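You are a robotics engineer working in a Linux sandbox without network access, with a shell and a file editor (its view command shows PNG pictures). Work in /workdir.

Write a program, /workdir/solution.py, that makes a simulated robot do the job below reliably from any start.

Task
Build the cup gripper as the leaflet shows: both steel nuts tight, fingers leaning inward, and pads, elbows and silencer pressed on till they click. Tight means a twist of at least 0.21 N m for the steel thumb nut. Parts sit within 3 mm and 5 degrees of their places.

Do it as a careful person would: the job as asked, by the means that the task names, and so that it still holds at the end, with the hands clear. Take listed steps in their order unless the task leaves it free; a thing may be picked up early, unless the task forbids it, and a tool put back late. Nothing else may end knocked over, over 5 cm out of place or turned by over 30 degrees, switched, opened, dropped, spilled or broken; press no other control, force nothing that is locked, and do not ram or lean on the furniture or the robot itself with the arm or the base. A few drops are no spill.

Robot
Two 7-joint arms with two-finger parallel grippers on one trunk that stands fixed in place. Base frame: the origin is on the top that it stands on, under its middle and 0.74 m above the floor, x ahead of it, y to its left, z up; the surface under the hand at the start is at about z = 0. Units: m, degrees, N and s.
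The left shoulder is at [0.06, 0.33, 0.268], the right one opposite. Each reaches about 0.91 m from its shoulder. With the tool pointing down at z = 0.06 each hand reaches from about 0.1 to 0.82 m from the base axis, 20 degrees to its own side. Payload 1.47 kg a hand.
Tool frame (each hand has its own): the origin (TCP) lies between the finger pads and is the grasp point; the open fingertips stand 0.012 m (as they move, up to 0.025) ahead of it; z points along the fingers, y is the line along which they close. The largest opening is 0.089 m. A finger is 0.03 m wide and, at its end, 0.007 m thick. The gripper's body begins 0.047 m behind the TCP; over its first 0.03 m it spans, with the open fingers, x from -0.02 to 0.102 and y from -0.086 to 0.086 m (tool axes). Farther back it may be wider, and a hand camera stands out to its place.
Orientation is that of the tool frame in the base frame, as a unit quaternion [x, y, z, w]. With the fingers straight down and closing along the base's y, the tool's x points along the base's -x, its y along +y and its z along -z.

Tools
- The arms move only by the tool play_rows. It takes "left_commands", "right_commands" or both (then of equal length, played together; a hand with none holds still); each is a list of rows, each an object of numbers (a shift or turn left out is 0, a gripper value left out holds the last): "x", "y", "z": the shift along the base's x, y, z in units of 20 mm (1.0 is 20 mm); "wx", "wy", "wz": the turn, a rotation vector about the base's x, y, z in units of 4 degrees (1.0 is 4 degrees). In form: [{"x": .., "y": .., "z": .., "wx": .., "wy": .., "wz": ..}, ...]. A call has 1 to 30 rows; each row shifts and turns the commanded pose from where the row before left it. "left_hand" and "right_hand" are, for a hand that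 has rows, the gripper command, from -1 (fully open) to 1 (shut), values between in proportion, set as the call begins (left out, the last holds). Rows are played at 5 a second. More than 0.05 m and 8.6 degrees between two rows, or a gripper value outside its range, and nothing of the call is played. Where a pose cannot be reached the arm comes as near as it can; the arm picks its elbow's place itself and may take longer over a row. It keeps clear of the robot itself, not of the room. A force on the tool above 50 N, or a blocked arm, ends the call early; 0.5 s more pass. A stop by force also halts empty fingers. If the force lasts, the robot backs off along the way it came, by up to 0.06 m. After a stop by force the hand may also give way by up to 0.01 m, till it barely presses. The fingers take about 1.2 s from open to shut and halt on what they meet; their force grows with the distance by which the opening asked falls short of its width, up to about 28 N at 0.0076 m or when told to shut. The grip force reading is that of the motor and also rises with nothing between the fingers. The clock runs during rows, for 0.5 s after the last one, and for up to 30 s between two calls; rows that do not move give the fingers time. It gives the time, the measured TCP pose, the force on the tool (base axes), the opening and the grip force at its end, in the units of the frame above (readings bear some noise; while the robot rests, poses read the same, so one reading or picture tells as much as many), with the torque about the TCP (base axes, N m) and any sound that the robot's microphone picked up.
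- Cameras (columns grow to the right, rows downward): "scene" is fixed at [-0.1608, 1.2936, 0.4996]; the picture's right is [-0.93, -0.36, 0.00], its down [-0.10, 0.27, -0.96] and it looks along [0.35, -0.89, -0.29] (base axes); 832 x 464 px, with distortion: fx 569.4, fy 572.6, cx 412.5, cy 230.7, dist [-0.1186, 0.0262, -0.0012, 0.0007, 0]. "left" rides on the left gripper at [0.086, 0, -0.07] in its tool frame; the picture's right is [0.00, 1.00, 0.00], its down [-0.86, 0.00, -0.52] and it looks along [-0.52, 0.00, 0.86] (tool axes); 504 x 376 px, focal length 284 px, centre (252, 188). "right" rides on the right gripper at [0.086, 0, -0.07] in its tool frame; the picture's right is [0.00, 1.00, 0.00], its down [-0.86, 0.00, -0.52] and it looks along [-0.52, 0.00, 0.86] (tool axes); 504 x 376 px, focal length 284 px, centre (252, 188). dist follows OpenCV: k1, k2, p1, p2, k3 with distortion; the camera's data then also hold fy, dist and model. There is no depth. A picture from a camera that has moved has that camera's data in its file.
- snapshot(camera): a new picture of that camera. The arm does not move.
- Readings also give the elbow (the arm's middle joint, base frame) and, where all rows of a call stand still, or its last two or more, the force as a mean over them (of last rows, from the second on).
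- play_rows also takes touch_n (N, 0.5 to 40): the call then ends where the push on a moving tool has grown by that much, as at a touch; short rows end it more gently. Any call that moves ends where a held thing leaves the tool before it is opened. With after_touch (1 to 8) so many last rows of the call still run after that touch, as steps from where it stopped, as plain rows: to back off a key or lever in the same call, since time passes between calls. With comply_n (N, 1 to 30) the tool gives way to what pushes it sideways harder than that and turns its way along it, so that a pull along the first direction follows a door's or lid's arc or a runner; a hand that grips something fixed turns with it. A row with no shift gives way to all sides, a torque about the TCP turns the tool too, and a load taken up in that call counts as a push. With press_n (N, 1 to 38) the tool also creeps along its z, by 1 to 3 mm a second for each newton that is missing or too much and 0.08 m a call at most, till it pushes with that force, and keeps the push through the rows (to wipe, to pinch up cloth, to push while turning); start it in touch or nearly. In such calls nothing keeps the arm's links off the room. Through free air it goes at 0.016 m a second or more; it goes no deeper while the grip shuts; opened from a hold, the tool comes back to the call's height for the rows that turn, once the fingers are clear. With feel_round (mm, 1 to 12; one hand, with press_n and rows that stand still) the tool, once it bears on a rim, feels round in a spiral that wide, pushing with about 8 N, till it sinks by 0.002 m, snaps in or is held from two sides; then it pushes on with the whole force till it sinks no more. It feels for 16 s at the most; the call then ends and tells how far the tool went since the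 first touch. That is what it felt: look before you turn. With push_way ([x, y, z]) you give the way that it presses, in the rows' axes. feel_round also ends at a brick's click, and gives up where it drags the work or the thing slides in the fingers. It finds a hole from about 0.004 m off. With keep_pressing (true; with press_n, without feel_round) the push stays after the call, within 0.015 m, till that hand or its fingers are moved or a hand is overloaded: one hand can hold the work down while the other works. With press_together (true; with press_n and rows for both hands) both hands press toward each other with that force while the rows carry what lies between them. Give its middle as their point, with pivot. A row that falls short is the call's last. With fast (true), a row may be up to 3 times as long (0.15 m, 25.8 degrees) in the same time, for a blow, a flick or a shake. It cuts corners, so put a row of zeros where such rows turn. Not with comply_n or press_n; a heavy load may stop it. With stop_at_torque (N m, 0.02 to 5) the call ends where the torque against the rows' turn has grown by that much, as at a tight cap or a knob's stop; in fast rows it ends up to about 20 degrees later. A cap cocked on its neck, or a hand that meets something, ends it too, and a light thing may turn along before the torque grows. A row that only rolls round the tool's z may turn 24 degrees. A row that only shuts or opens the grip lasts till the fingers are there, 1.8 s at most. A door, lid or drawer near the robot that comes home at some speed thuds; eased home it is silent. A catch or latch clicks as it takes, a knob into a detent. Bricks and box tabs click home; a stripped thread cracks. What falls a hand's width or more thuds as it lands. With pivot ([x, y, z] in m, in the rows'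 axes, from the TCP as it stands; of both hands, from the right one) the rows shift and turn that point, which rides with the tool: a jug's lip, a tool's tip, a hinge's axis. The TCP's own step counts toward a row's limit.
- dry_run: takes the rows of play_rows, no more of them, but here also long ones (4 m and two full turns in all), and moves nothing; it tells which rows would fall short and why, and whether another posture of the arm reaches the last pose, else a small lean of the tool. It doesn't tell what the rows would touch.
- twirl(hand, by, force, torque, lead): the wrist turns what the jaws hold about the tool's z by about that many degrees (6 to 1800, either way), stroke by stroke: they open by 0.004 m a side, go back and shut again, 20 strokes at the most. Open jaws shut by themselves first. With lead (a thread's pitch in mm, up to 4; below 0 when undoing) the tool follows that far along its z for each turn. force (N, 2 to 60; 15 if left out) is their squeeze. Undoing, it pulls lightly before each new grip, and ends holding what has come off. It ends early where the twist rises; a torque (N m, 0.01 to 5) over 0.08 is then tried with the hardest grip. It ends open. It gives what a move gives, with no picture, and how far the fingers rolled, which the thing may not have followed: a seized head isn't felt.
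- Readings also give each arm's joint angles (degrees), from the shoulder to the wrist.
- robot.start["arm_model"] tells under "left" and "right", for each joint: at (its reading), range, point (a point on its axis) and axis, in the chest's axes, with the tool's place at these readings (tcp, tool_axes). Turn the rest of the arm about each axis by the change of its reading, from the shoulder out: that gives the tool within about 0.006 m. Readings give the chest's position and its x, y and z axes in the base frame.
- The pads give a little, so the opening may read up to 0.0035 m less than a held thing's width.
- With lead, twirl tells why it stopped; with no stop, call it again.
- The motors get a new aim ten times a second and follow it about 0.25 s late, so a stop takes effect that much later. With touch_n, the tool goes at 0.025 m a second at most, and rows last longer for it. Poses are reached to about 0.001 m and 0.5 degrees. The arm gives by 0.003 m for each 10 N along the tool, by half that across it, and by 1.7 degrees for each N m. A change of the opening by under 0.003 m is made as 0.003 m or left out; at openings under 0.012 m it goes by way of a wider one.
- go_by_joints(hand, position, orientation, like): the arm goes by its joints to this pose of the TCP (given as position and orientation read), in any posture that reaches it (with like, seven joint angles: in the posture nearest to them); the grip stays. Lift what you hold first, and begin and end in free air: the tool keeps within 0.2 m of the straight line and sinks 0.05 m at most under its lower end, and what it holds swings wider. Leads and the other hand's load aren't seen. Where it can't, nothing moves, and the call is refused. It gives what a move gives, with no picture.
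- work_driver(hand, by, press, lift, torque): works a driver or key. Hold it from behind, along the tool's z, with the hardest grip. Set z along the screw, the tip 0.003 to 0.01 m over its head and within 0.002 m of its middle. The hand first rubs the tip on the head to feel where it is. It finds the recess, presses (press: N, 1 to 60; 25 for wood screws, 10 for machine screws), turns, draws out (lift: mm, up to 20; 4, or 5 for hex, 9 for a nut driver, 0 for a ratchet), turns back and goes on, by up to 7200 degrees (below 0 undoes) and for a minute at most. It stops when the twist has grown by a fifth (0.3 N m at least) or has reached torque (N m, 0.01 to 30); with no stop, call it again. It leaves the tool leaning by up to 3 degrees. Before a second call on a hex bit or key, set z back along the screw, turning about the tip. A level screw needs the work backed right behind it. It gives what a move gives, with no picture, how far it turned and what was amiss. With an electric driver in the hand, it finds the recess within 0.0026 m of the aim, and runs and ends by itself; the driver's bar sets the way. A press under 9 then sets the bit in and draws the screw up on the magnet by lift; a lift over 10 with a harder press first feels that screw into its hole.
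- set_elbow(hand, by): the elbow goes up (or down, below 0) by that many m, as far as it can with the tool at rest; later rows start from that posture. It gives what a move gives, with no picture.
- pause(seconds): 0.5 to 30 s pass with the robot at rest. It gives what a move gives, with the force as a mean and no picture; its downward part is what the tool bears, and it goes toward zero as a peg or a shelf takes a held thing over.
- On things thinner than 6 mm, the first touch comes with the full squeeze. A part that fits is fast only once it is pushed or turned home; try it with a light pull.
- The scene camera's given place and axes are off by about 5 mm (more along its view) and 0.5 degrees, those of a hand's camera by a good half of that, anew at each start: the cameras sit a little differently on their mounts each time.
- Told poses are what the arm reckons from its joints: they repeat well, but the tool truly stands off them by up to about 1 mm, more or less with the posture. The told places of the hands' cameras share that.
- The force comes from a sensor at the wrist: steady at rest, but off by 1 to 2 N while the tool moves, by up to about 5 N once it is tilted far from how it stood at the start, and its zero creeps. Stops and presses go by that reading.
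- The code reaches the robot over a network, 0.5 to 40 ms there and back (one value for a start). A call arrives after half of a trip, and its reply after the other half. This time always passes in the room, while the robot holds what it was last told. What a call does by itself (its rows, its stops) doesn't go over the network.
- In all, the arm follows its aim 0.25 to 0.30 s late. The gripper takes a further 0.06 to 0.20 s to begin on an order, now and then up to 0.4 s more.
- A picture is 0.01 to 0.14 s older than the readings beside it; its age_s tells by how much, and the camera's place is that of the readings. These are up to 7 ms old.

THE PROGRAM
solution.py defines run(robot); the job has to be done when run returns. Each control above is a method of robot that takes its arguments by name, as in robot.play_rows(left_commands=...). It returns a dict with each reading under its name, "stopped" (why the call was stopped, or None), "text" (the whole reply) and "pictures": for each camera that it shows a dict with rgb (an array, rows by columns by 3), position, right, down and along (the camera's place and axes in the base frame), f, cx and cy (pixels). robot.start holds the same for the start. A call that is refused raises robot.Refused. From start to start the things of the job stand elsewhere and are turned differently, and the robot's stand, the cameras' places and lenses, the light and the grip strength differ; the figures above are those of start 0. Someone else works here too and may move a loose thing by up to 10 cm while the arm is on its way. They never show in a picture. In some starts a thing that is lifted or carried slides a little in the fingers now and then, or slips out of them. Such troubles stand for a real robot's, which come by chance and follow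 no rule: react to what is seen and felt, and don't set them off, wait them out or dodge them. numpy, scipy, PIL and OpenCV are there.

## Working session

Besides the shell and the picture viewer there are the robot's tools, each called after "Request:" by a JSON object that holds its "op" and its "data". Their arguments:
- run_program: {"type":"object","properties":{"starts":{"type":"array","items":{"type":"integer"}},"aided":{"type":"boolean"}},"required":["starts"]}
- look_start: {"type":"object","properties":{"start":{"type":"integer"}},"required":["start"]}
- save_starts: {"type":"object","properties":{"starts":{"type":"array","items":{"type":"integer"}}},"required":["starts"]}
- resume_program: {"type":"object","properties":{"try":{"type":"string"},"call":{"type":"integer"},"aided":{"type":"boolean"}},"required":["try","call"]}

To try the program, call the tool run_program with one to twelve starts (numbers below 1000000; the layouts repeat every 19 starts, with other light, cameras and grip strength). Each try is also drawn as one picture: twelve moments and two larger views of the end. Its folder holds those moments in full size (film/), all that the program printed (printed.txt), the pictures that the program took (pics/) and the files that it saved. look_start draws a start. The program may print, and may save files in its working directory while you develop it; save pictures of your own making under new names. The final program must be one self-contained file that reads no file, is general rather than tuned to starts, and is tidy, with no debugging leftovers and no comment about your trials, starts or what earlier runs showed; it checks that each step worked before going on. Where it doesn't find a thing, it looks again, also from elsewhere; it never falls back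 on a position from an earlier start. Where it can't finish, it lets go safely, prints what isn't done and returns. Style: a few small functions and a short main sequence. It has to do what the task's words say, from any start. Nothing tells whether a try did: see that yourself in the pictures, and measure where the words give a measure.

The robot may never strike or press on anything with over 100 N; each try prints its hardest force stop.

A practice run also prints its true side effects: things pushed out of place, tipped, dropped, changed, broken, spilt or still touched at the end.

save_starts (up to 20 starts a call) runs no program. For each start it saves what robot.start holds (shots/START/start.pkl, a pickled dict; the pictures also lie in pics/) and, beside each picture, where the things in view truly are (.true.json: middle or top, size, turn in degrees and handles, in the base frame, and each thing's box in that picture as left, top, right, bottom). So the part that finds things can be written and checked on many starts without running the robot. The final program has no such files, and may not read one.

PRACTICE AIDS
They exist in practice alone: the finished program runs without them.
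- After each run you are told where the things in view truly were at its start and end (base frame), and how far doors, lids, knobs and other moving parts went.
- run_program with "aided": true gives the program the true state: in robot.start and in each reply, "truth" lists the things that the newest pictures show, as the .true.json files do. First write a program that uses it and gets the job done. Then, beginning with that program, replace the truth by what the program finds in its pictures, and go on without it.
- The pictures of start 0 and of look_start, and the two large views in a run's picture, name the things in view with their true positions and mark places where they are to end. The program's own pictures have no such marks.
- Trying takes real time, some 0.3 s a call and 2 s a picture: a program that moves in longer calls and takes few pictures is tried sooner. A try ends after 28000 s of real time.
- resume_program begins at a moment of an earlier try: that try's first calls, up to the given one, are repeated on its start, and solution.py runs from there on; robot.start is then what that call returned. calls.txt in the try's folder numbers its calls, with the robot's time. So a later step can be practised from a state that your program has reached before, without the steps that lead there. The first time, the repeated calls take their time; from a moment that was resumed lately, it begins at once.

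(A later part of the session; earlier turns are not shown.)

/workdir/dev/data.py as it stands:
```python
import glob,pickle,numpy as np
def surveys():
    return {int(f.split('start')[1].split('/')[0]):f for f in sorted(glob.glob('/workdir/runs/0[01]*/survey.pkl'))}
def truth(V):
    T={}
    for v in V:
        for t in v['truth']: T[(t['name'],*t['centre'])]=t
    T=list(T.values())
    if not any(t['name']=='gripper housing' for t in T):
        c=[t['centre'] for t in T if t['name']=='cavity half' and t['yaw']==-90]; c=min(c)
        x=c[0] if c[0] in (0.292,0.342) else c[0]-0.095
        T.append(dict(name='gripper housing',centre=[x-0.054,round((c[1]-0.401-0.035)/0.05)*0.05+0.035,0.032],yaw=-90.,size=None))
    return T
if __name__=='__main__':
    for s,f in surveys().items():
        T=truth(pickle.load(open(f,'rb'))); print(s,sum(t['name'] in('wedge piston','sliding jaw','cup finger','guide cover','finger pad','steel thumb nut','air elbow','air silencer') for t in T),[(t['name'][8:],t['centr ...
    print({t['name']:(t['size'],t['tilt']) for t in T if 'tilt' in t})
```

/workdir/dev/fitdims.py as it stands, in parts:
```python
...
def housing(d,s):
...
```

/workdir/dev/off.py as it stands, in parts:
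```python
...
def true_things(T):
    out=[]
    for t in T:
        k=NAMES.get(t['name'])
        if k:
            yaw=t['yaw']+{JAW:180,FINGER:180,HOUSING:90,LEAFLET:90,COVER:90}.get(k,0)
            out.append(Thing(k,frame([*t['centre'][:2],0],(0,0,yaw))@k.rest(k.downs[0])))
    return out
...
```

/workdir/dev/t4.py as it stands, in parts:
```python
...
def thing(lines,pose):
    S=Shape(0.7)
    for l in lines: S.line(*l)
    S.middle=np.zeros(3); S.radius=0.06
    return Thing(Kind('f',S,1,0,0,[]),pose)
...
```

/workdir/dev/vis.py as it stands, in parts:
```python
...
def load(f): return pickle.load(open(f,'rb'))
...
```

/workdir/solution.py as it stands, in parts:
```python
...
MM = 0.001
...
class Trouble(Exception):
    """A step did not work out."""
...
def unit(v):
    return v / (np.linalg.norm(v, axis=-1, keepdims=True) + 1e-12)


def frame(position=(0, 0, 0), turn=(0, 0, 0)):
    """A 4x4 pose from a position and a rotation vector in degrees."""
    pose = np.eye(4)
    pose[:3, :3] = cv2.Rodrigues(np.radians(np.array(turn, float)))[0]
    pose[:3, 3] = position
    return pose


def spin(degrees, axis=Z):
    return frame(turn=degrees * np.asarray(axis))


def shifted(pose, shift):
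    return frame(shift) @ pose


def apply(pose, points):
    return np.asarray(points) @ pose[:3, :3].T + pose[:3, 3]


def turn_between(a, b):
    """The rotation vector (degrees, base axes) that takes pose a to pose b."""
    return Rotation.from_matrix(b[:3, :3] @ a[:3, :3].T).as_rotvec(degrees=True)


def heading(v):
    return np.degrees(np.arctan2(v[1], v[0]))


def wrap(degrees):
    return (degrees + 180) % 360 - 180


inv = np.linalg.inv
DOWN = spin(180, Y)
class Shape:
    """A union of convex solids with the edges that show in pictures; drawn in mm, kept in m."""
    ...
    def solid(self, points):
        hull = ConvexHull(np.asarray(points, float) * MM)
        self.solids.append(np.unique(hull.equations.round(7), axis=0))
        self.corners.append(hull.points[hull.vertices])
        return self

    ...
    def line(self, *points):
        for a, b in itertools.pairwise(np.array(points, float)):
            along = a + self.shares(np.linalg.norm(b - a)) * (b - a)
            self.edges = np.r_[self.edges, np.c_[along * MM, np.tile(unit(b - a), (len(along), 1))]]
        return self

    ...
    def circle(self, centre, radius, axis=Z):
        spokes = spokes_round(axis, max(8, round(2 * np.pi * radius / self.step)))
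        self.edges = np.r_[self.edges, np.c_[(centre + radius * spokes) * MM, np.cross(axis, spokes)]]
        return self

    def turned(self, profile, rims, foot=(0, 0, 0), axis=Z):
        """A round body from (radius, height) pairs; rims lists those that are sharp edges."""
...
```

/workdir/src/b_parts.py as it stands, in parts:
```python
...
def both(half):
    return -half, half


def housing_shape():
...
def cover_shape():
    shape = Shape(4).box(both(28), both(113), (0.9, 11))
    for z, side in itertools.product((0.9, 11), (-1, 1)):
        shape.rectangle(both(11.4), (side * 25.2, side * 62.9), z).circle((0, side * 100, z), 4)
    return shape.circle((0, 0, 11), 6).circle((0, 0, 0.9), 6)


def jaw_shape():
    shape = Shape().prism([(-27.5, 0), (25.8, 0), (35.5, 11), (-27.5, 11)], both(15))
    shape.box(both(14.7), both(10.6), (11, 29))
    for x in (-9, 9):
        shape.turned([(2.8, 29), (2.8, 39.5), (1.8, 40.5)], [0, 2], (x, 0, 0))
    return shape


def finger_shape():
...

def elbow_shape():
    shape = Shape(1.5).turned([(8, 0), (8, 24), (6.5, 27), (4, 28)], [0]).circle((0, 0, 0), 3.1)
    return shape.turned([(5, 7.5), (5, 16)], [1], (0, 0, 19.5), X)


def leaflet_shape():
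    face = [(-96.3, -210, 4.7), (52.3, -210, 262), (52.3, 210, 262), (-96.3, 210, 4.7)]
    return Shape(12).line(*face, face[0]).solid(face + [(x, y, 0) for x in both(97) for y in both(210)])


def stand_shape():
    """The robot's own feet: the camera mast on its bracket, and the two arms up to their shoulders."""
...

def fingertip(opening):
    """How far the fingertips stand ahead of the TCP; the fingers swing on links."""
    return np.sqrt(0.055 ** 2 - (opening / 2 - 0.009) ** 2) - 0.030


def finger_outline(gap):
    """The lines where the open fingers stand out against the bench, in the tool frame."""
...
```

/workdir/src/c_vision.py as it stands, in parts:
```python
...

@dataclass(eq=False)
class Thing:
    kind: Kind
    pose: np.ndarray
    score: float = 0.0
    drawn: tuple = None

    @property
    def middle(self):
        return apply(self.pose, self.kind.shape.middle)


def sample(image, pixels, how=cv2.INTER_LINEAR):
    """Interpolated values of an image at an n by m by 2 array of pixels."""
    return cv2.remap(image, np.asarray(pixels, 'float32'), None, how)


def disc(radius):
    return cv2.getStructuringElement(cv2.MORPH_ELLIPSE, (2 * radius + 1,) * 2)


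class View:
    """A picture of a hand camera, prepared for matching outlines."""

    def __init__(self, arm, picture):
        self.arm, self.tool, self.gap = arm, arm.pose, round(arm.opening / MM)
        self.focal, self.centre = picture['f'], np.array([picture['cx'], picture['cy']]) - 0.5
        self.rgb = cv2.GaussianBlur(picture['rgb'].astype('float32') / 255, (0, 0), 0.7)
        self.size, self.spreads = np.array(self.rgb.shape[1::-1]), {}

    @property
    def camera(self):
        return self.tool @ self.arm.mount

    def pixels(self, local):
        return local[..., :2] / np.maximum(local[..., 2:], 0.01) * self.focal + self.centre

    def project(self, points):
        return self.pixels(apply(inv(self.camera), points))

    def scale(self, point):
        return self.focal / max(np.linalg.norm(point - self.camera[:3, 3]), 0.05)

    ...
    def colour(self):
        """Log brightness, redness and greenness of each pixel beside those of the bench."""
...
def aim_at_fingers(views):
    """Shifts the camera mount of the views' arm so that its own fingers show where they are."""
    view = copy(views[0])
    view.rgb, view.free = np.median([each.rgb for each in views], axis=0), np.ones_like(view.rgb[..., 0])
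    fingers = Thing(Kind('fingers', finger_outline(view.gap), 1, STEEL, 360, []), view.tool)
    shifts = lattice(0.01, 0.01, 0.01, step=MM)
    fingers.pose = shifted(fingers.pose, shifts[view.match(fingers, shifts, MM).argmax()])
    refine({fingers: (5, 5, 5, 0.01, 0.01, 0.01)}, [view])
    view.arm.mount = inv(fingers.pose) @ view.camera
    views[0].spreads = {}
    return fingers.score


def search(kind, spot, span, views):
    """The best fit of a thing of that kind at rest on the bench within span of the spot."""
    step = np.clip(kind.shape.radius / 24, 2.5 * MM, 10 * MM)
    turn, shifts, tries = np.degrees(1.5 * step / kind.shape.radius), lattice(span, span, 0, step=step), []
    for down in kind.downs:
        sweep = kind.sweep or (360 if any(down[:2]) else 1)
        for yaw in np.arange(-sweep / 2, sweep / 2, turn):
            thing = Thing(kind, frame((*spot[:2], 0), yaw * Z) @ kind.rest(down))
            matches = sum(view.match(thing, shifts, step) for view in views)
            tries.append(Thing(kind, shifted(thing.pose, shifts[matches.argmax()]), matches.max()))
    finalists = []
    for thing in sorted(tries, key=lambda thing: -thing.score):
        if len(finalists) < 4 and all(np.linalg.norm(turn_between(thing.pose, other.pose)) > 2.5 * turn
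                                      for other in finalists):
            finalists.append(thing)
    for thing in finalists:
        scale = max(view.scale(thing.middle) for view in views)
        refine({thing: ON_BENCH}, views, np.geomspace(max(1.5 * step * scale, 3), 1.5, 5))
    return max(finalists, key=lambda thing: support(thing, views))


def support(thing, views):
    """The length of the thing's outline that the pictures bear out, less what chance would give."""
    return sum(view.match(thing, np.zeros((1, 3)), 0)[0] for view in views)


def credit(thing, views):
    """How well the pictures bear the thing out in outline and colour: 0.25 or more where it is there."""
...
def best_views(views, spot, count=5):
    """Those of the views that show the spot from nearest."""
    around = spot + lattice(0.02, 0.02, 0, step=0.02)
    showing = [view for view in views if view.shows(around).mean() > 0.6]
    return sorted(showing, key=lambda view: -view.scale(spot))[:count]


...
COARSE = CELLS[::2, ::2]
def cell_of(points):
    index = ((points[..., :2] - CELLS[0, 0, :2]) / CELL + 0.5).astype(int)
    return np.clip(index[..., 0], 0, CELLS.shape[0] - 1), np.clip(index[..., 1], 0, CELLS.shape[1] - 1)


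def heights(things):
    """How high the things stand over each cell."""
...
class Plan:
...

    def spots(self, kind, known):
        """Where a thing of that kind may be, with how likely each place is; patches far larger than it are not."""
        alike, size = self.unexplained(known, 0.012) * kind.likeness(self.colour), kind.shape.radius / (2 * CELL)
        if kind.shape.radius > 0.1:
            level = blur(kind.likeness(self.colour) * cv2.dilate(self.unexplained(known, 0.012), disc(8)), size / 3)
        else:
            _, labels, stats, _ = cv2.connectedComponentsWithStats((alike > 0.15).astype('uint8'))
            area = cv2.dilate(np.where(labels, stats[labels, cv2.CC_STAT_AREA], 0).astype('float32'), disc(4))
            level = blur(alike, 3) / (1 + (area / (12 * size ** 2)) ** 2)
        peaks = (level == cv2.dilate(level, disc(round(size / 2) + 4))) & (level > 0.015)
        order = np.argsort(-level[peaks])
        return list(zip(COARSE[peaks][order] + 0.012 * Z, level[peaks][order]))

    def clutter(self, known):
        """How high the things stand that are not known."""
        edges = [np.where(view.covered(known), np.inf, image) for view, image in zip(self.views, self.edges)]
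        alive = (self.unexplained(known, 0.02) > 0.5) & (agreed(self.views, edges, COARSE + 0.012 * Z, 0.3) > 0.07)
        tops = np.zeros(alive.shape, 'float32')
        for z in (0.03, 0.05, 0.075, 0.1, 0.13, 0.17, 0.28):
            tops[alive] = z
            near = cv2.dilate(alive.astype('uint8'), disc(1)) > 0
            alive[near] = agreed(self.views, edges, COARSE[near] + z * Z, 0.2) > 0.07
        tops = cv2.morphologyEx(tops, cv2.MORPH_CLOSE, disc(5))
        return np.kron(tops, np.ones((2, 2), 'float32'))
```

View /workdir/m1.png

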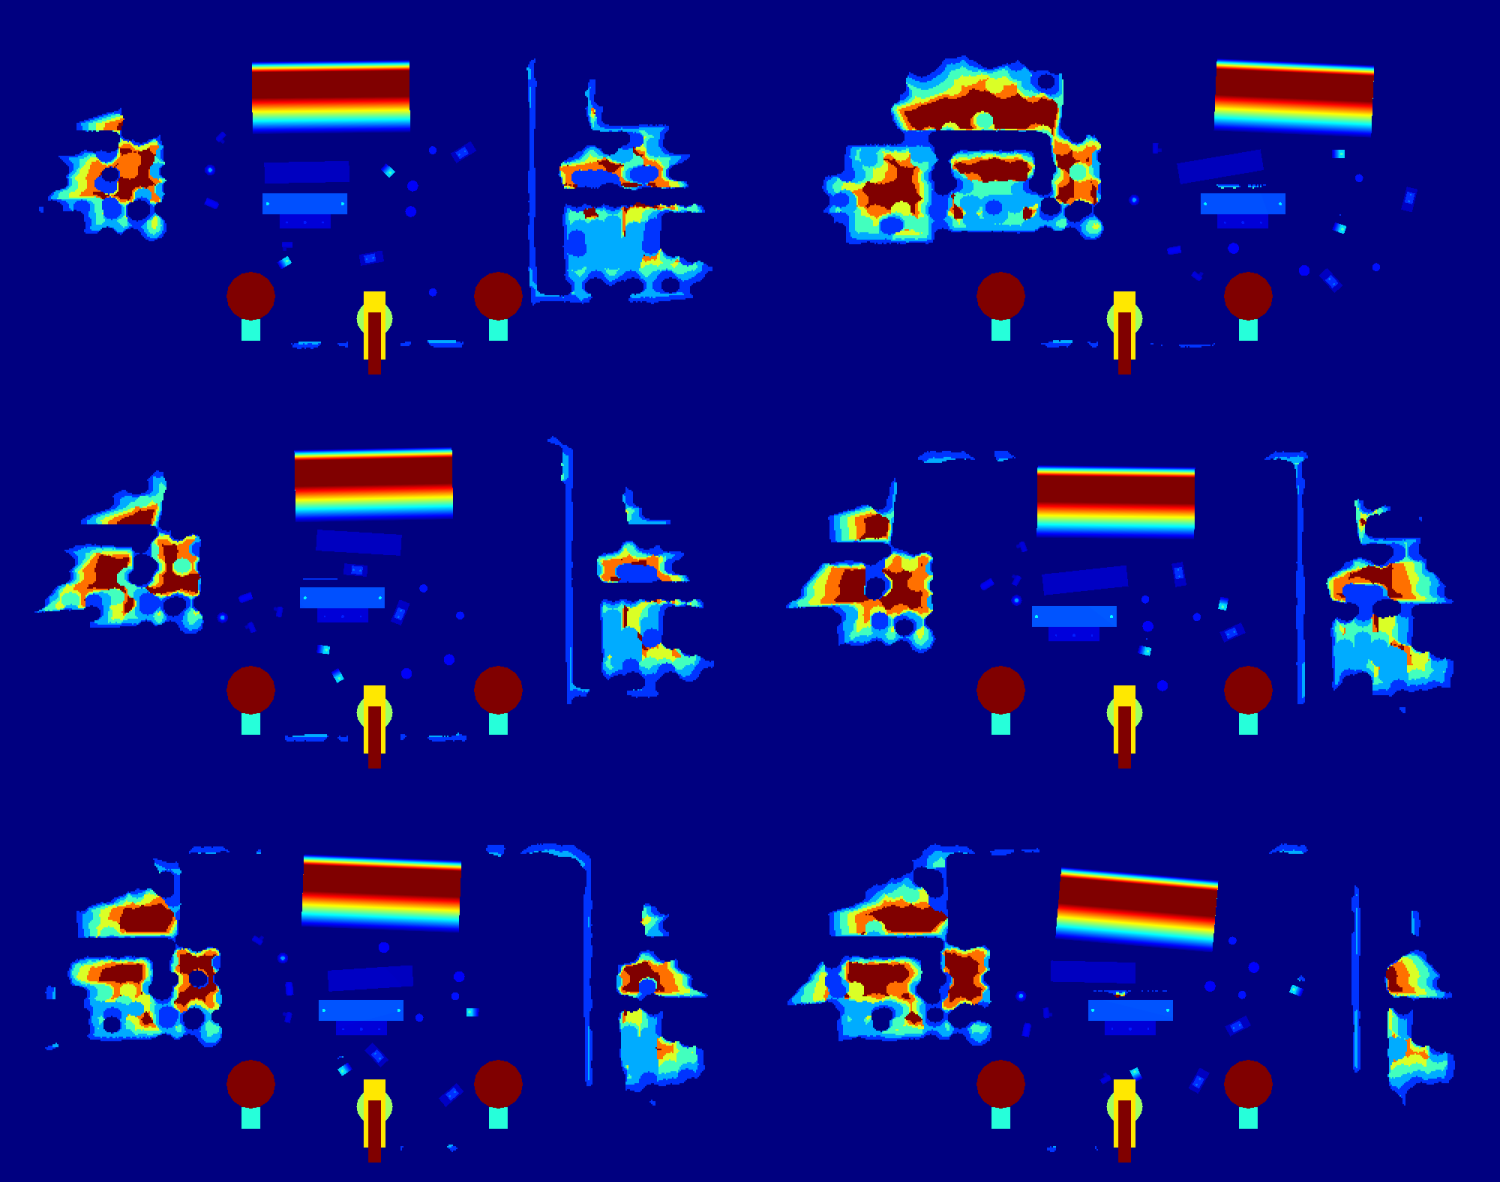

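```bash
cd /workdir
python - <<'EOF'
s=open('src/b_parts.py').read()
a=s.index('@dataclass(eq=False)\nclass Kind'); b=s.index('def fingertip(')
s=s[:a]+'''@dataclass
class Grip:
    across: np.ndarray     # the line along which the fingers close
    point: tuple           # where they meet, in mm
    depth: float           # how far the fingertips reach past that point, in mm
    width: float           # in mm


@dataclass(eq=False)
class Kind:
    name: str
    shape: Shape
    count: int
    colour: tuple          # brightness, redness and greenness beside the bench's
    sweep: int             # the range of turns about its z that has to be searched; 0 if it is round
    downs: tuple = (-Z,)   # its directions that point down as it is laid out
    tumbles: tuple = ()    # those that may point down after a fall
    grips: tuple = ()      # the best first

    def likeness(self, colours):
        """From 0 to 1, how well the colours agree with its own."""
        tolerance = np.array([0.6, 0.15 + 0.3 * abs(self.colour[1]), 0.15])
        return np.exp(-(((colours - np.array(self.colour)) / tolerance) ** 2).sum(-1))

    def rest(self, down):
        """The pose at rest on the bench, with its middle over the origin."""
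        turn = Rotation.align_vectors([-Z], [unit(np.array(down, float))])[0]
        pose = frame(turn=turn.as_rotvec(degrees=True))
        x, y, _ = apply(pose, self.shape.middle)
        return shifted(pose, (-x, -y, -apply(pose, self.shape.corners)[:, 2].min()))

    def alike(self, pose):
        """The poses that cannot be told from this one."""
        return [pose @ spin(yaw) for yaw in range(0, 360, self.sweep or 15)]


STEEL = (-0.1, -0.08, -0.02)
STAND = Kind('stand', stand_shape(), 1, STEEL, 360)
HOUSING = Kind('housing', housing_shape(), 1, (-1.05, -0.18, -0.05), 360)
LEAFLET = Kind('leaflet', leaflet_shape(), 2, (0.2, -0.09, -0.03), 30)
COVER = Kind('cover', cover_shape(), 1, (-0.55, -0.36, 0.36), 180, grips=[Grip(X, (0, 0, 6), 3.5, 56)])
PISTON = Kind('piston', piston_shape(), 1, (-0.8, 1.35, 0.41), 0, tumbles=(X, (1, 0, 0.26)),
              grips=[Grip(Y, (0, 0, 41), 8, 12)])
JAW = Kind('jaw', jaw_shape(), 2, STEEL, 360, tumbles=(Y, -Y),
           grips=[Grip(Y, (0, 0, 22), 7, 22), Grip(X, (0, 0, 22), 7, 30)])
NUT = Kind('nut', nut_shape(), 2, STEEL, 0, tumbles=(Z, X), grips=[Grip(Y, (0, 0, 15), 5, 30)])
SILENCER = Kind('silencer', silencer_shape(), 1, (0.25, -0.06, -0.01), 0, downs=(X,), tumbles=(-Z, Z),
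                grips=[Grip(Y, (0, 0, 22), 8, 20)])
ELBOW = Kind('elbow', elbow_shape(), 2, (-0.33, -1.1, -0.03), 360, downs=((0.19, 1, 0), (0.19, -1, 0)), tumbles=(-Z,),
             grips=[Grip(Y, (0, 0, 16), 8, 16), Grip(X, (4, 0, 19.5), 11.5, 25), Grip(Z, (0, 0, 14), 8, 28)])
FINGER = Kind('finger', finger_shape(), 2, STEEL, 360, tumbles=(Y, -Y),
              grips=[Grip(Y, (6, 0, 46), 8, 22), Grip(X, (10.2, 0, 54), 4, 16)])
PAD = Kind('pad', pad_shape(), 2, (-0.5, 1.42, 0.1), 0, tumbles=(X, Z), grips=[Grip(Y, (0, 0, 16), 8, 22)])


'''+s[b:]
s=s.replace('''def elbow_shape():''','''def piston_shape():
    return Shape().turned([(14.5, 0), (14.5, 13), (12, 13), (5.5, 27), (5.5, 46), (4.5, 47)], [0, 1, 5])


def nut_shape():
    shape = Shape().turned([(10, 0), (10, 8), (14.7, 8), (14.7, 20.5)], [0, 2, 3])
    return shape.circle((0, 0, 20.5), 4.2).circle((0, 0, 0), 4.2)


def silencer_shape():
    return Shape().turned([(10, 0), (10, 29.5), (7, 36)], [0, 2]).circle((0, 0, 0), 4.8)


def pad_shape():
    return Shape().turned([(10.8, 0), (10.8, 24.5)], [0, 1]).circle((0, 0, 0), 4)


def elbow_shape():''')
open('src/b_parts.py','w').write(s)

s=open('src/c_vision.py').read()
s=s.replace("Kind('fingers', finger_outline(view.gap), 1, STEEL, 360, [])","Kind('fingers', finger_outline(view.gap), 1, STEEL, 360)")
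s=s.replace('''def search(kind, spot, span, views):''','''def search(kind, downs, spot, span, views):''').replace("    for down in kind.downs:\n","    for down in downs:\n")
s=s.replace('''    def spots(self, kind, known):
        """Where a thing of that kind may be, with how likely each place is; patches far larger than it are not."""
''','''    def spots(self, kind, known):
        """Where a thing of that kind may be, the likeliest first: in a patch of its size and colour near the housing."""
''')
s=s.replace('''        peaks = (level == cv2.dilate(level, disc(round(size / 2) + 4))) & (level > 0.015)
        order = np.argsort(-level[peaks])
        return list(zip(COARSE[peaks][order] + 0.012 * Z, level[peaks][order]))
''','''        for housing in of_kind(known, HOUSING):
            level *= np.exp(-(np.linalg.norm(COARSE - housing.middle, axis=2) / 0.55) ** 4)
        peaks = (level == cv2.dilate(level, disc(round(size / 2) + 4))) & (level > 0.03)
        return COARSE[peaks][np.argsort(-level[peaks])] + 0.012 * Z
''')
s=s.replace('''def sample(image''','''def of_kind(things, kind):
    return [thing for thing in things if thing.kind is kind]


def sample(image''',1)
s=s.replace('''        tops = np.zeros(alive.shape, 'float32')
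        for z in (0.03''','''        alive = cv2.morphologyEx(alive.astype('uint8'), cv2.MORPH_OPEN, disc(2)) > 0
        tops = np.zeros(alive.shape, 'float32')
        for z in (0.03''')
s+='''

def discover(kinds, plan, known, fallen):
    """Adds to the known things the missing ones of these kinds, which look much alike."""
    for spot in plan.spots(kinds[0], known)[:2 * sum(kind.count for kind in kinds) + 3]:
        missing = [kind for kind in kinds if len(of_kind(known, kind)) < kind.count]
        views = best_views(plan.views, spot)
        if missing and len(views) > 1 and not cv2.dilate(heights(known), disc(4))[cell_of(spot)]:
            fits = [search(kind, kind.downs + kind.tumbles * fallen, spot, 0.0225, views) for kind in missing]
            best = max(fits, key=lambda thing: support(thing, views))
            if credit(best, views) > 0.28:
                known.append(best)


def discover_leaflets(views):
    """The leaflets that stand along the back of the bench, facing the robot."""
    fits, found = [], []
    for spot in np.array([0.6, 0, 0.1]) + np.outer((-0.45, 0, 0.45), Y):
        near = [view for view in views if view.scale(spot) > 450]
        fits += [search(LEAFLET, LEAFLET.downs, spot, 0.24, near)] if near else []
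    for fit in sorted(fits, key=lambda fit: -fit.score):
        if credit(fit, views) > 0.6 and all(np.linalg.norm(fit.middle - other.middle) > 0.35 for other in found):
            found.append(fit)
    return found
'''
open('src/c_vision.py','w').write(s)
s=open('src/b_parts.py').read()
s=s.replace('''    return Shape(12).line(*face, face[0]).solid(face + [(x, y, 0) for x in both(97) for y in both(210)])''','''    side = [(-96.3, 0), (-96.3, 4.7), (52.3, 262), (97, 0)]
    return Shape(12).line(*face, face[0]).solid([(x, y, z) for x, z in side for y in both(210)])''')
open('src/b_parts.py','w').write(s)
EOF
cat > src/d_motion.py <<'EOF'


# ---------------------------------------------------------------- moving

ROW_KEYS = ('x', 'y', 'z', 'wx', 'wy', 'wz')
FULL_GAP = 89


def rows_along(poses, step, turn):
    """Rows of at most step m and turn degrees that lead through the poses."""
    rows = []
    for a, b in itertools.pairwise(poses):
        shift, rotation = b[:3, 3] - a[:3, 3], turn_between(a, b)
        count = int(max(np.linalg.norm(shift) / step, np.linalg.norm(rotation) / turn)) + 1
        rows += [dict(zip(ROW_KEYS, (np.r_[shift / 0.02, rotation / 4] / count).tolist()))] * count
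    return rows


class Arm:
    """One arm. Its ways are laid out in polar coordinates round its base: radius, azimuth, height,
    the wrist's twist (0 with the camera toward the base) and the tool's lean about x and y."""

    def __init__(self, robot, side):
        self.robot, self.side, self.reply = robot, side, robot.start
        self.inward = -1 if side == 'left' else 1
        self.base = np.array([0.06, -0.33 * self.inward, 0])
        self.home = self.unpolar((0.36, -50 * self.inward, 0.34, 0, 0, 0))
        picture = robot.start['pictures'][side]
        axes = Rotation.from_matrix(np.c_[picture['right'], picture['down'], picture['along']])
        self.mount = inv(self.pose) @ frame(picture['position'], axes.as_rotvec(degrees=True))
        self.load = self.held = None     # the thing in the fingers, and its pose in the tool frame

    @property
    def pose(self):
        turn = Rotation.from_quat(self.reply[self.side + '_orientation'])
        return frame(self.reply[self.side + '_position'], turn.as_rotvec(degrees=True))

    @property
    def opening(self):
        return self.reply[self.side + '_opening']

    def polar(self, pose):
        offset, pointing = pose[:3, 3] - self.base, pose[:3, 2]
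        lean = unit(np.cross(-Z, pointing)) * np.degrees(np.arccos(np.clip(-pointing[2], -1, 1)))
        twist = wrap(heading((frame(turn=-lean) @ pose)[:3, 0]) - heading(offset) + 180 + 180)
        return np.array([np.hypot(*offset[:2]), heading(offset), offset[2], wrap(twist + 180), *lean[:2]])

    def unpolar(self, polar):
        radius, azimuth, z, twist, *lean = polar
        return frame(self.base + apply(spin(azimuth), (radius, 0, z)), (*lean, 0)) @ spin(twist + azimuth - 180) @ DOWN

    def sweep(self, stations, fineness=1):
        """Poses along a way through stations that are given in polar coordinates."""
        poses = []
        for a, b in itertools.pairwise(stations):
            count = int(fineness * abs((b - a) / (0.3, 30, 1, 70, 45, 45)).max()) + 1
            poses += [self.unpolar(a + (b - a) * k / count) for k in range(1, count + 1)]
        return poses

    def strain(self, pose):
        """How near the pose is to the ends of the arm's range; infinite beyond them."""
        radius, _, _, twist, *_ = self.polar(pose)
        shares = np.array([(radius - 0.45) / 0.26, twist / 160])
        return (shares ** 4).sum() if abs(shares).max() < 1 else np.inf

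    def reaches(self, poses):
        """Whether the arm can go down to each of the poses in turn."""
        stations = [self.polar(shifted(pose, lift * Z)) for pose in poses for lift in (0.1, 0, 0.1)]
        rows = rows_along([self.pose, *self.sweep([self.polar(self.pose), *stations[:-1]])], 1, 170)
        return 'fall short' not in self.robot.dry_run(**{self.side + '_commands': rows[:30]})['text']

    def play(self, poses, step=0.04, still=1, **options):
        """Moves through the poses; returns why it stopped early, or None."""
        rows = rows_along([self.pose, *poses], step, 8) + [{}] * still
        for first in range(0, len(rows), 30):
            self.reply = self.robot.play_rows(**{self.side + '_commands': rows[first:first + 30]}, **options)
            if self.reply['stopped']:
                return self.reply['stopped']

    def go(self, *poses, within=0.002):
        """Moves through the poses in free air, and corrects the last one till it is met."""
        for _ in range(5):
            if stopped := self.play(poses):
                raise Trouble(stopped)
            poses, miss = poses[-1:], np.linalg.norm(self.pose[:3, 3] - poses[-1][:3, 3])
            if miss < within:
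                return
            if miss > 0.02:
                break
        if miss > 0.003:
            raise Trouble(f'the {self.side} arm fell short of its aim')

    def set_gap(self, gap):
        """Brings the fingers gap mm apart; 0 grips."""
        self.play([], still=1 if gap == 0 else 2, **{self.side + '_hand': float(np.clip(1 - 2 * gap / 88.8, -1, 1))})
        for _ in range(4):
            before = self.opening
            self.play([])
            if abs(self.opening - before) < 0.4 * MM:
                break

    def look(self):
        return View(self, self.robot.snapshot(camera=self.side)['pictures'][self.side])
EOF
python - <<'EOF'
s=open('/workdir/src/d_motion.py').read()
s=s.replace('''        twist = wrap(heading((frame(turn=-lean) @ pose)[:3, 0]) - heading(offset) + 180 + 180)
        return np.array([np.hypot(*offset[:2]), heading(offset), offset[2], wrap(twist + 180), *lean[:2]])''','''        twist = wrap(heading(-(frame(turn=-lean) @ pose)[:3, 0]) - heading(offset) + 180)
        return np.array([np.hypot(*offset[:2]), heading(offset), offset[2], twist, *lean[:2]])''')
open('/workdir/src/d_motion.py','w').write(s)
EOF
cat > dev/e7.py <<'EOF'


def run(robot):
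    L,R=Arm(robot,'left'),Arm(robot,'right')
    for A in (L,R):
        up=shifted(A.pose,[0,0,0.34-A.pose[2,3]]); A.go(up,*A.sweep([A.polar(up),A.polar(A.home)],2))
    print('keys',list(R.reply))
    for z in (0.03,0.12,0.25):
      for tw in (0,60,120,155,-90):
        row=''
        for r in (0.14,0.16,0.18,0.2,0.22,0.25,0.68,0.7,0.72,0.74,0.76):
            row+=' %d'%R.reaches([R.unpolar((r,20,z,tw,0,0))])
        print(z,tw,row)
    for tw in (-175,-170,-165,165,170,175): print('tw',tw,[int(R.reaches([R.unpolar((0.4,a,0.03,tw,0,0))])) for a in (-60,0,40,80)])
    for r in (0.25,0.35,0.45,0.55,0.65):
      for p in (55,-35):
        print('r',r,'pitch',p,[int(R.reaches([R.unpolar((r,30,0.03,tw,0,0))@spin(p,Y)])) for tw in range(-150,151,30)])
    for x,y,z in ((0.076,0.052,0.03),(0.04,0,0.2),(0.15,0.24,0.06),(0.1,0.27,0.06),(0.031,0.205,0.04),(0.069,0.197,0.04),(0.122,0.237,0.06)):
        d=np.array([x,y,0])-R.base
        print(x,y,[int(R.reaches([R.unpolar((np.hypot(*d[:2]),heading(d),z,tw,0,0))])) for tw in range(-150,151,30)])
    A=R
    for pose in (A.unpolar((0.16,20,0.03,0,0,0)),A.unpolar((0.3,90,0.03,0,0,0))):
        rows=rows_along([A.pose,*A.sweep([A.polar(A.pose),A.polar(pose)])],1,170); print(robot.dry_run(right_commands=rows)['text'])
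    for g in (30,0,60,22,89):
        t=A.reply['time_s']; A.set_gap(g); print(g,A.opening,A.reply['time_s']-t)
    print(A.reply['text'])
EOF
cat src/[a-d]_*.py dev/e7.py > solution.py && python -c "import solution"
```

```text
(no output)
```

Request:
{"op": "run_program", "data": {"starts": [3], "aided": true}}

```text
start 3: the program ran to its end; ended at 34 s after 391 calls; force stops 0; side effects: none; picture: runs/011_start3/film.png
truly, at the start (base frame, m): wedge piston middle [0.274, 0.233, 0.024], turned 55.0 degrees; sliding jaw middle [0.152, -0.221, 0.021], turned 142.0 degrees; cup finger middle [0.272, -0.173, 0.038], turned -81.0 degrees; sliding jaw middle [0.263, -0.278, 0.021], turned 62.0 degrees; cup finger middle [0.411, -0.276, 0.038], turned -118.0 degrees; guide cover middle [0.384, 0.021, 0.006], turned 97.0 degrees; finger pad middle [0.164, -0.117, 0.013], turned -85.0 degrees; finger pad middle [0.157, -0.04, 0.013], turned -145.0 degrees; steel thumb nut middle [0.398, -0.173, 0.011], turned 113.0 degrees; air elbow middle [0.163, 0.226, 0.007], turned -72.0 degrees; steel thumb nut middle [0.168, -0.342, 0.011], turned -105.0 degrees; air elbow middle [0.155, 0.113, 0.007], turned -35.0 degrees; air silencer middle [0.39, 0.258, 0.01], turned 51.0 degrees; cavity half middle [0.387, 0.437, 0.044], turned -90.0 degrees; cavity half middle [0.387, 0.512, 0.044], turned 90.0 degrees; cavity half middle [0.292, 0.437, 0.044], turned -90.0 degrees
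truly, at the end (base frame, m): wedge piston middle [0.274, 0.233, 0.024], turned 55.0 degrees; sliding jaw middle [0.152, -0.221, 0.021], turned 142.0 degrees; cup finger middle [0.272, -0.173, 0.038], turned -81.0 degrees; sliding jaw middle [0.263, -0.278, 0.021], turned 62.0 degrees; cup finger middle [0.411, -0.276, 0.038], turned -118.0 degrees; guide cover middle [0.384, 0.021, 0.006], turned 97.0 degrees; finger pad middle [0.164, -0.117, 0.013], turned -85.0 degrees; finger pad middle [0.157, -0.04, 0.013], turned -145.0 degrees; steel thumb nut middle [0.398, -0.173, 0.011], turned 113.0 degrees; air elbow middle [0.163, 0.226, 0.007], turned -72.0 degrees; steel thumb nut middle [0.168, -0.342, 0.011], turned -105.0 degrees; air elbow middle [0.155, 0.113, 0.007], turned -35.0 degrees; air silencer middle [0.39, 0.258, 0.01], turned 51.0 degrees; core pin middle [0.357, 0.675, 0.072], turned -90.0 degrees; guide bush middle [0.357, 0.625, 0.05], turned -90.0 degrees; core pin middle [0.357, 0.725, 0.072], turned -90.0 degrees
  0 0 1 1 1 1 1 0 0 0 0
0.12 -90  0 1 1 1 1 1 1 0 0 0 0
0.25 0  1 1 1 1 1 1 0 0 0 0 0
0.25 60  1 1 1 1 1 1 0 0 0 0 0
0.25 120  1 1 1 1 1 1 0 0 0 0 0
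0.25 155  1 1 1 1 1 1 0 0 0 0 0
0.25 -90  1 1 1 1 1 1 0 0 0 0 0
tw -175 [1, 1, 1, 1]
tw -170 [1, 1, 1, 1]
tw -165 [1, 1, 1, 1]
tw 165 [1, 1, 1, 1]
tw 170 [1, 1, 1, 1]
tw 175 [1, 1, 1, 1]
r 0.25 pitch 55 [1, 1, 1, 1, 0, 0, 0, 1, 1, 1, 1]
r 0.25 pitch -35 [0, 1, 1, 1, 1, 1, 1, 1, 1, 1, 0]
r 0.35 pitch 55 [1, 1, 1, 1, 1, 0, 1, 1, 1, 1, 1]
r 0.35 pitch -35 [1, 1, 1, 1, 1, 1, 1, 1, 1, 1, 1]
r 0.45 pitch 55 [1, 1, 1, 1, 1, 1, 1, 1, 1, 1, 1]
r 0.45 pitch -35 [1, 1, 1, 1, 1, 1, 1, 1, 1, 1, 1]
r 0.55 pitch 55 [0, 1, 1, 1, 1, 1, 1, 1, 1, 1, 0]
r 0.55 pitch -35 [1, 1, 1, 1, 1, 1, 1, 1, 1, 1, 1]
r 0.65 pitch 55 [0, 0, 1, 1, 1, 1, 1, 1, 1, 0, 0]
r 0.65 pitch -35 [1, 1, 1, 0, 0, 0, 0, 0, 1, 1, 1]
0.076 0.052 [0, 0, 1, 1, 1, 0, 0, 0, 1, 0, 0]
0.04 0 [1, 1, 1, 1, 0, 0, 1, 1, 0, 1, 0]
0.15 0.24 [0, 0, 0, 0, 0, 0, 0, 0, 0, 0, 0]
0.1 0.27 [0, 0, 0, 0, 0, 0, 0, 0, 0, 0, 0]
0.031 0.205 [0, 0, 0, 0, 0, 0, 0, 0, 0, 0, 0]
0.069 0.197 [0, 0, 0, 0, 0, 0, 0, 0, 0, 0, 0]
0.122 0.237 [0, 0, 0, 0, 0, 0, 0, 0, 0, 0, 0]
right hand would fall short: row 3 (row 3: joint 2, 4 at its end (1 is at the shoulder); short by 0.025 m and 4.0 degrees; another posture of the arm reaches the last pose)
right hand would fall short: row 5 (row 5: the arm would meet the robot's body; short by 0.05 m and 9.0 degrees; no clear posture reaches the last pose from here)
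30 0.0296 10.5
0 0.0 2.1000000000000014
60 0.0605 2.6999999999999993
22 0.0216 2.3999999999999986
89 0.0888 2.700000000000003
time_s: 34.1
left_position: [0.2916, 0.6052, 0.3402]
left_orientation: [0.906, 0.423, 0.001, 0.0]
left_wrist_force: [0.3, -0.2, 0.1]
left_mean force: [0.35, -0.17, 0.1]
left_moment: [0.03, 0.05, 0.0]
left_opening: 0.0888
left_grip_force: 0.0
left_joint angles: [-32.6, -23.9, -13.7, 121.0, -5.6, 82.2, 5.6]
left_elbow: [-0.007, 0.3021, 0.557]
right_position: [0.2912, -0.6058, 0.3395]
right_orientation: [0.907, -0.421, 0.001, 0.002]
right_wrist_force: [0.0, 0.7, 0.2]
right_mean force: [0.04, 0.64, 0.3]
right_moment: [-0.11, 0.0, 0.0]
right_opening: 0.0888
right_grip_force: 0.0
right_joint angles: [-22.1, -25.4, -21.8, 121.1, -9.5, 82.5, 9.1]
right_elbow: [-0.0231, -0.3169, 0.5542]
right joints allow a turn about the tool's z of: [180.0, -250.0]
chest position: [0.0001, 0.0002, 0.268]
chest axes: [[1.0, 0.0, 0.0], [0.0, 1.0, 0.0], [0.0, 0.0, 1.0]]
head pan, tilt: [-9.8, 63.6]
```

```bash
cd /workdir && head -16 runs/011_start3/printed.txt
```

```text
keys ['stopped', 'text', 'time_s', 'left_position', 'left_orientation', 'left_wrist_force', 'left_moment', 'left_opening', 'left_grip_force', 'left_joint angles', 'left_elbow', 'right_position', 'right_orientation', 'right_wrist_force', 'right_moment', 'right_opening', 'right_grip_force', 'right_joint angles', 'right_elbow', "right joints allow a turn about the tool's z of", 'chest position', 'chest axes', 'head pan, tilt', 'truth', 'pictures']
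0.03 0  0 0 1 1 1 1 1 1 0 0 0
0.03 60  0 0 1 1 1 1 1 1 0 0 0
0.03 120  0 0 1 1 1 1 1 1 0 0 0
0.03 155  0 0 1 1 1 1 1 1 0 0 0
0.03 -90  0 0 1 1 1 1 1 1 0 0 0
0.12 0  1 1 1 1 1 1 1 0 0 0 0
0.12 60  1 1 1 1 1 1 1 0 0 0 0
0.12 120  1 1 1 1 1 1 1 0 0 0 0
0.12 155  0 0 1 1 1 1 1 0 0 0 0
0.12 -90  0 1 1 1 1 1 1 0 0 0 0
0.25 0  1 1 1 1 1 1 0 0 0 0 0
0.25 60  1 1 1 1 1 1 0 0 0 0 0
0.25 120  1 1 1 1 1 1 0 0 0 0 0
0.25 155  1 1 1 1 1 1 0 0 0 0 0
0.25 -90  1 1 1 1 1 1 0 0 0 0 0
```

```bash
cd /workdir && cat > dev/e7.py <<'EOF'


def run(robot):
    L,R=Arm(robot,'left'),Arm(robot,'right')
    for A in (L,R):
        up=shifted(A.pose,[0,0,0.34-A.pose[2,3]]); A.go(up,*A.sweep([A.polar(up),A.polar(A.home)],2))
    seen={}
    def why(A,pose):
        st=[A.polar(A.pose),A.polar(shifted(pose,0.08*Z)),A.polar(pose)]
        t=robot.dry_run(**{A.side+'_commands':rows_along([A.pose,*A.sweep(st)],1,170)})['text']
        if 'fall short' not in t: return '  ok '
        m=re.search(r'\(row \d+: ([^;]*);',t); k=m.group(1) if m else t
        seen.setdefault(k,(chr(97+len(seen)),t))
        s=re.search(r'short by ([\d.]+) m',t)
        return ' '+seen[k][0]+'%2d'%min(99,round(float(s.group(1))*1000) if s else 0)+('*' if 'another posture' in t else ' ')
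    for r,az in ((0.109,-6),(0.127,45),(0.128,103),(0.16,45)):
        for p in (0,20,35,55,-20,-35):
            print(r,az,'%3d'%p,''.join(why(R,R.unpolar((r,az,0.04,tw,0,0))@spin(p,Y)) for tw in range(-150,151,30)))
    for x,y in ((0.168,-0.342),(0.15,-0.24),(0.031,-0.205),(0.152,-0.221),(0.2,-0.25)):
        d=np.array([x,y,0])-L.base
        for p in (0,35,-35):
            print(x,y,'%3d'%p,''.join(why(L,L.unpolar((np.hypot(*d[:2]),heading(d),0.04,tw,0,0))@spin(p,Y)) for tw in range(-150,151,30)))
    for k,v in seen.items(): print(v[0],v[1])
    print('.\n'*30)
EOF
cat src/[a-d]_*.py dev/e7.py > solution.py && python -c "import solution"
python - <<'EOF'
import sys; sys.path.insert(0,'/workdir/dev')
from off import *
for s in surveys():
    T=true_things(truth(load(surveys()[s]))); row=[]
    for t in T:
        for b in (0.33,-0.33):
            d=t.middle-[0.06,b,0]
            if np.hypot(*d[:2])<0.2: row.append(f'{t.kind.name} r{np.hypot(*d[:2])*1000:.0f} az{heading(d)*-np.sign(b):.0f} x{wrap(heading(t.pose[:3,0 if t.kind not in (ELBOW,SILENCER) else 2])-heading(d))*-np.sign(b):.0f}')
        if np.hypot(*t.middle[:2]-[0.03,0])<0.13: row.append(f'MAST {t.kind.name} {t.middle[:2]}')
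    print(s,' | '.join(row))
EOF
```

```text
0 finger r127 az45 x15 | pad r175 az87 x-47 | elbow r165 az36 x74
2 elbow r147 az67 x-30 | nut r165 az-65 x83 | nut r135 az18 x-164
20 piston r179 az60 x171 | jaw r158 az2 x110 | pad r189 az43 x59 | MAST nut [0.13 0.06] | MAST pad [0.09 0.05]
22 jaw r143 az50 x-88 | elbow r146 az45 x-53 | nut r109 az-6 x-99
23 silencer r119 az-2 x-28 | MAST jaw [ 0.13 -0.05] | pad r177 az92 x112
24 MAST finger [0.1 0.1] | MAST nut [ 0.1  -0.09] | elbow r166 az-0 x175 | nut r155 az58 x126
25 piston r192 az-17 x-153 | MAST finger [ 0.12 -0.03] | jaw r198 az28 x156 | MAST finger [ 0.08 -0.1 ] | elbow r196 az31 x-3 | silencer r152 az78 x7
26 jaw r190 az60 x163 | jaw r126 az19 x163 | pad r197 az19 x-99 | pad r195 az-32 x27 | silencer r158 az63 x63
27 jaw r161 az15 x-81 | MAST nut [ 0.07 -0.1 ]
28 finger r140 az34 x101 | pad r167 az1 x112 | nut r166 az74 x160 | MAST elbow [ 0.15 -0.01]
29 finger r173 az-26 x82 | finger r112 az56 x58 | elbow r187 az48 x41 | MAST silencer [0.11 0.02]
30 jaw r128 az103 x27 | MAST jaw [ 0.14 -0.01] | MAST finger [0.1  0.08]
31 finger r164 az39 x-132 | MAST elbow [0.13 0.02] | silencer r181 az69 x-98
32 jaw r133 az86 x-115 | MAST finger [ 0.09 -0.03] | jaw r158 az10 x-72 | MAST elbow [0.08 0.05] | silencer r159 az25 x-13
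33 nut r196 az52 x-15 | silencer r177 az62 x-156
34 nut r155 az31 x53
35 piston r137 az22 x-173 | MAST jaw [0.11 0.07] | MAST jaw [ 0.1  -0.05] | finger r194 az7 x65 | nut r156 az52 x124 | nut r185 az-26 x32 | elbow r195 az61 x112 | silencer r116 az78 x-145
36 jaw r138 az19 x-22 | pad r101 az-53 x179 | MAST elbow [0.1  0.04]
37 jaw r162 az17 x103 | MAST elbow [0.13 0.06]
```

Request:
{"op": "run_program", "data": {"starts": [3], "aided": true}}

```text
start 3: the program ran to its end; ended at 23 s after 432 calls; force stops 0; side effects: none; picture: runs/012_start3/film.png
truly, at the start (base frame, m): wedge piston middle [0.274, 0.233, 0.024], turned 55.0 degrees; sliding jaw middle [0.152, -0.221, 0.021], turned 142.0 degrees; cup finger middle [0.272, -0.173, 0.038], turned -81.0 degrees; sliding jaw middle [0.263, -0.278, 0.021], turned 62.0 degrees; cup finger middle [0.411, -0.276, 0.038], turned -118.0 degrees; guide cover middle [0.384, 0.021, 0.006], turned 97.0 degrees; finger pad middle [0.164, -0.117, 0.013], turned -85.0 degrees; finger pad middle [0.157, -0.04, 0.013], turned -145.0 degrees; steel thumb nut middle [0.398, -0.173, 0.011], turned 113.0 degrees; air elbow middle [0.163, 0.226, 0.007], turned -72.0 degrees; steel thumb nut middle [0.168, -0.342, 0.011], turned -105.0 degrees; air elbow middle [0.155, 0.113, 0.007], turned -35.0 degrees; air silencer middle [0.39, 0.258, 0.01], turned 51.0 degrees; cavity half middle [0.387, 0.437, 0.044], turned -90.0 degrees; cavity half middle [0.387, 0.512, 0.044], turned 90.0 degrees; cavity half middle [0.292, 0.437, 0.044], turned -90.0 degrees
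truly, at the end (base frame, m): wedge piston middle [0.274, 0.233, 0.024], turned 55.0 degrees; sliding jaw middle [0.152, -0.221, 0.021], turned 142.0 degrees; cup finger middle [0.272, -0.173, 0.038], turned -81.0 degrees; sliding jaw middle [0.263, -0.278, 0.021], turned 62.0 degrees; cup finger middle [0.411, -0.276, 0.038], turned -118.0 degrees; guide cover middle [0.384, 0.021, 0.006], turned 97.0 degrees; finger pad middle [0.164, -0.117, 0.013], turned -85.0 degrees; finger pad middle [0.157, -0.04, 0.013], turned -145.0 degrees; steel thumb nut middle [0.398, -0.173, 0.011], turned 113.0 degrees; air elbow middle [0.163, 0.226, 0.007], turned -72.0 degrees; steel thumb nut middle [0.168, -0.342, 0.011], turned -105.0 degrees; air elbow middle [0.155, 0.113, 0.007], turned -35.0 degrees; air silencer middle [0.39, 0.258, 0.01], turned 51.0 degrees; core pin middle [0.357, 0.675, 0.072], turned -90.0 degrees; guide bush middle [0.357, 0.625, 0.05], turned -90.0 degrees; core pin middle [0.357, 0.725, 0.072], turned -90.0 degrees
ok   ok  a78  b 7  b99  a84  b12   ok   ok   ok 
0.16 45  55   ok   ok   ok  a25  a81  d57  b90  a14   ok   ok   ok 
0.16 45 -20  a50  a18*  ok   ok   ok   ok   ok   ok   ok  b67  b54 
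0.16 45 -35  a78  a24   ok   ok   ok   ok   ok   ok   ok  a79  b 8 
0.168 -0.342   0  a15  e64  e76  a16  a42  e57  e18  e22  e20  e 9  a37 
0.168 -0.342  35  f70  f30  e65  a11  a26  e50  e92  e99  e99  e99  f99 
0.168 -0.342 -35  e85  e99  e99  e99  f99  f39  f69  f35   ok  a 9  a26 
0.15 -0.24   0  e43  e34  e81  e50  e43  e46  e42  e42  e50  e50  e38 
0.15 -0.24  35  e22  e42  e38* e34* e15*  ok  e39  e94  e99  e99  e76 
0.15 -0.24 -35  e35  e84  e99  e99  e86  f31  a22  a63   ok   ok   ok 
0.031 -0.205   0  e99  e99  e99  e99  e99  e99  e99  e99  e99  e99  e99 
0.031 -0.205  35  e99  e99  e99  e99* e99* e99* e86  a72* e99  e99  e99 
0.031 -0.205 -35   ok  e99* e99  e99  e99  e99  e99  e96  e72  e45   ok 
0.152 -0.221   0  e33  e29  e69  e55  e31  e36  e35  e26  e40  e40  e26 
0.152 -0.221  35  a10  e26* e30* e27* e16*  ok  e10* e77  e99  e99  e70 
0.152 -0.221 -35   ok  e64  e99  e99  e87  e31  a10   ok   ok   ok   ok 
0.2 -0.25   0   ok   ok  e 8  e11   ok   ok   ok   ok   ok   ok   ok 
0.2 -0.25  35  f42   ok   ok   ok   ok   ok  e27  e71  e99  e74  f30 
0.2 -0.25 -35  e12  e71  e99  e74  f28  f76  f43   ok   ok   ok   ok 
a right hand would fall short: row 3, 4 (row 3: the arm would meet the robot's body; short by 0.028 m and 8.0 degrees; no clear posture reaches the last pose from here)
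b right hand would fall short: row 2, 3 (row 2: joint 2, 4 at its end (1 is at the shoulder); short by 0.066 m and 14.0 degrees; no clear posture reaches the last pose from here)
c right hand would fall short: row 4, 5 (row 4: joint 4, 7 at its end (1 is at the shoulder); short by 0.013 m and 2.0 degrees; no clear posture reaches the last pose from here; it does with the tool turned by [-29.0, 8.0, 0.0] degrees about the base axes)
d right hand would fall short: row 3, 4, 5 (row 3: joint 4 at its end (1 is at the shoulder); short by 0.057 m and 13.0 degrees; no clear posture reaches the last pose from here)
e left hand would fall short: row 5, 6 (row 5: the arm would meet the other arm; short by 0.064 m and 10.0 degrees; no clear posture reaches the last pose from here)
f left hand would fall short: row 4, 5, 6 (row 4: the arm is stretched; short by 0.07 m and 14.0 degrees; no clear posture reaches the last pose from here)
.
.
.
.
.
.
.
.
.
.
.
.
.
.
.
.
.
.
.
.
.
.
.
.
.
.
.
.
.
.
```

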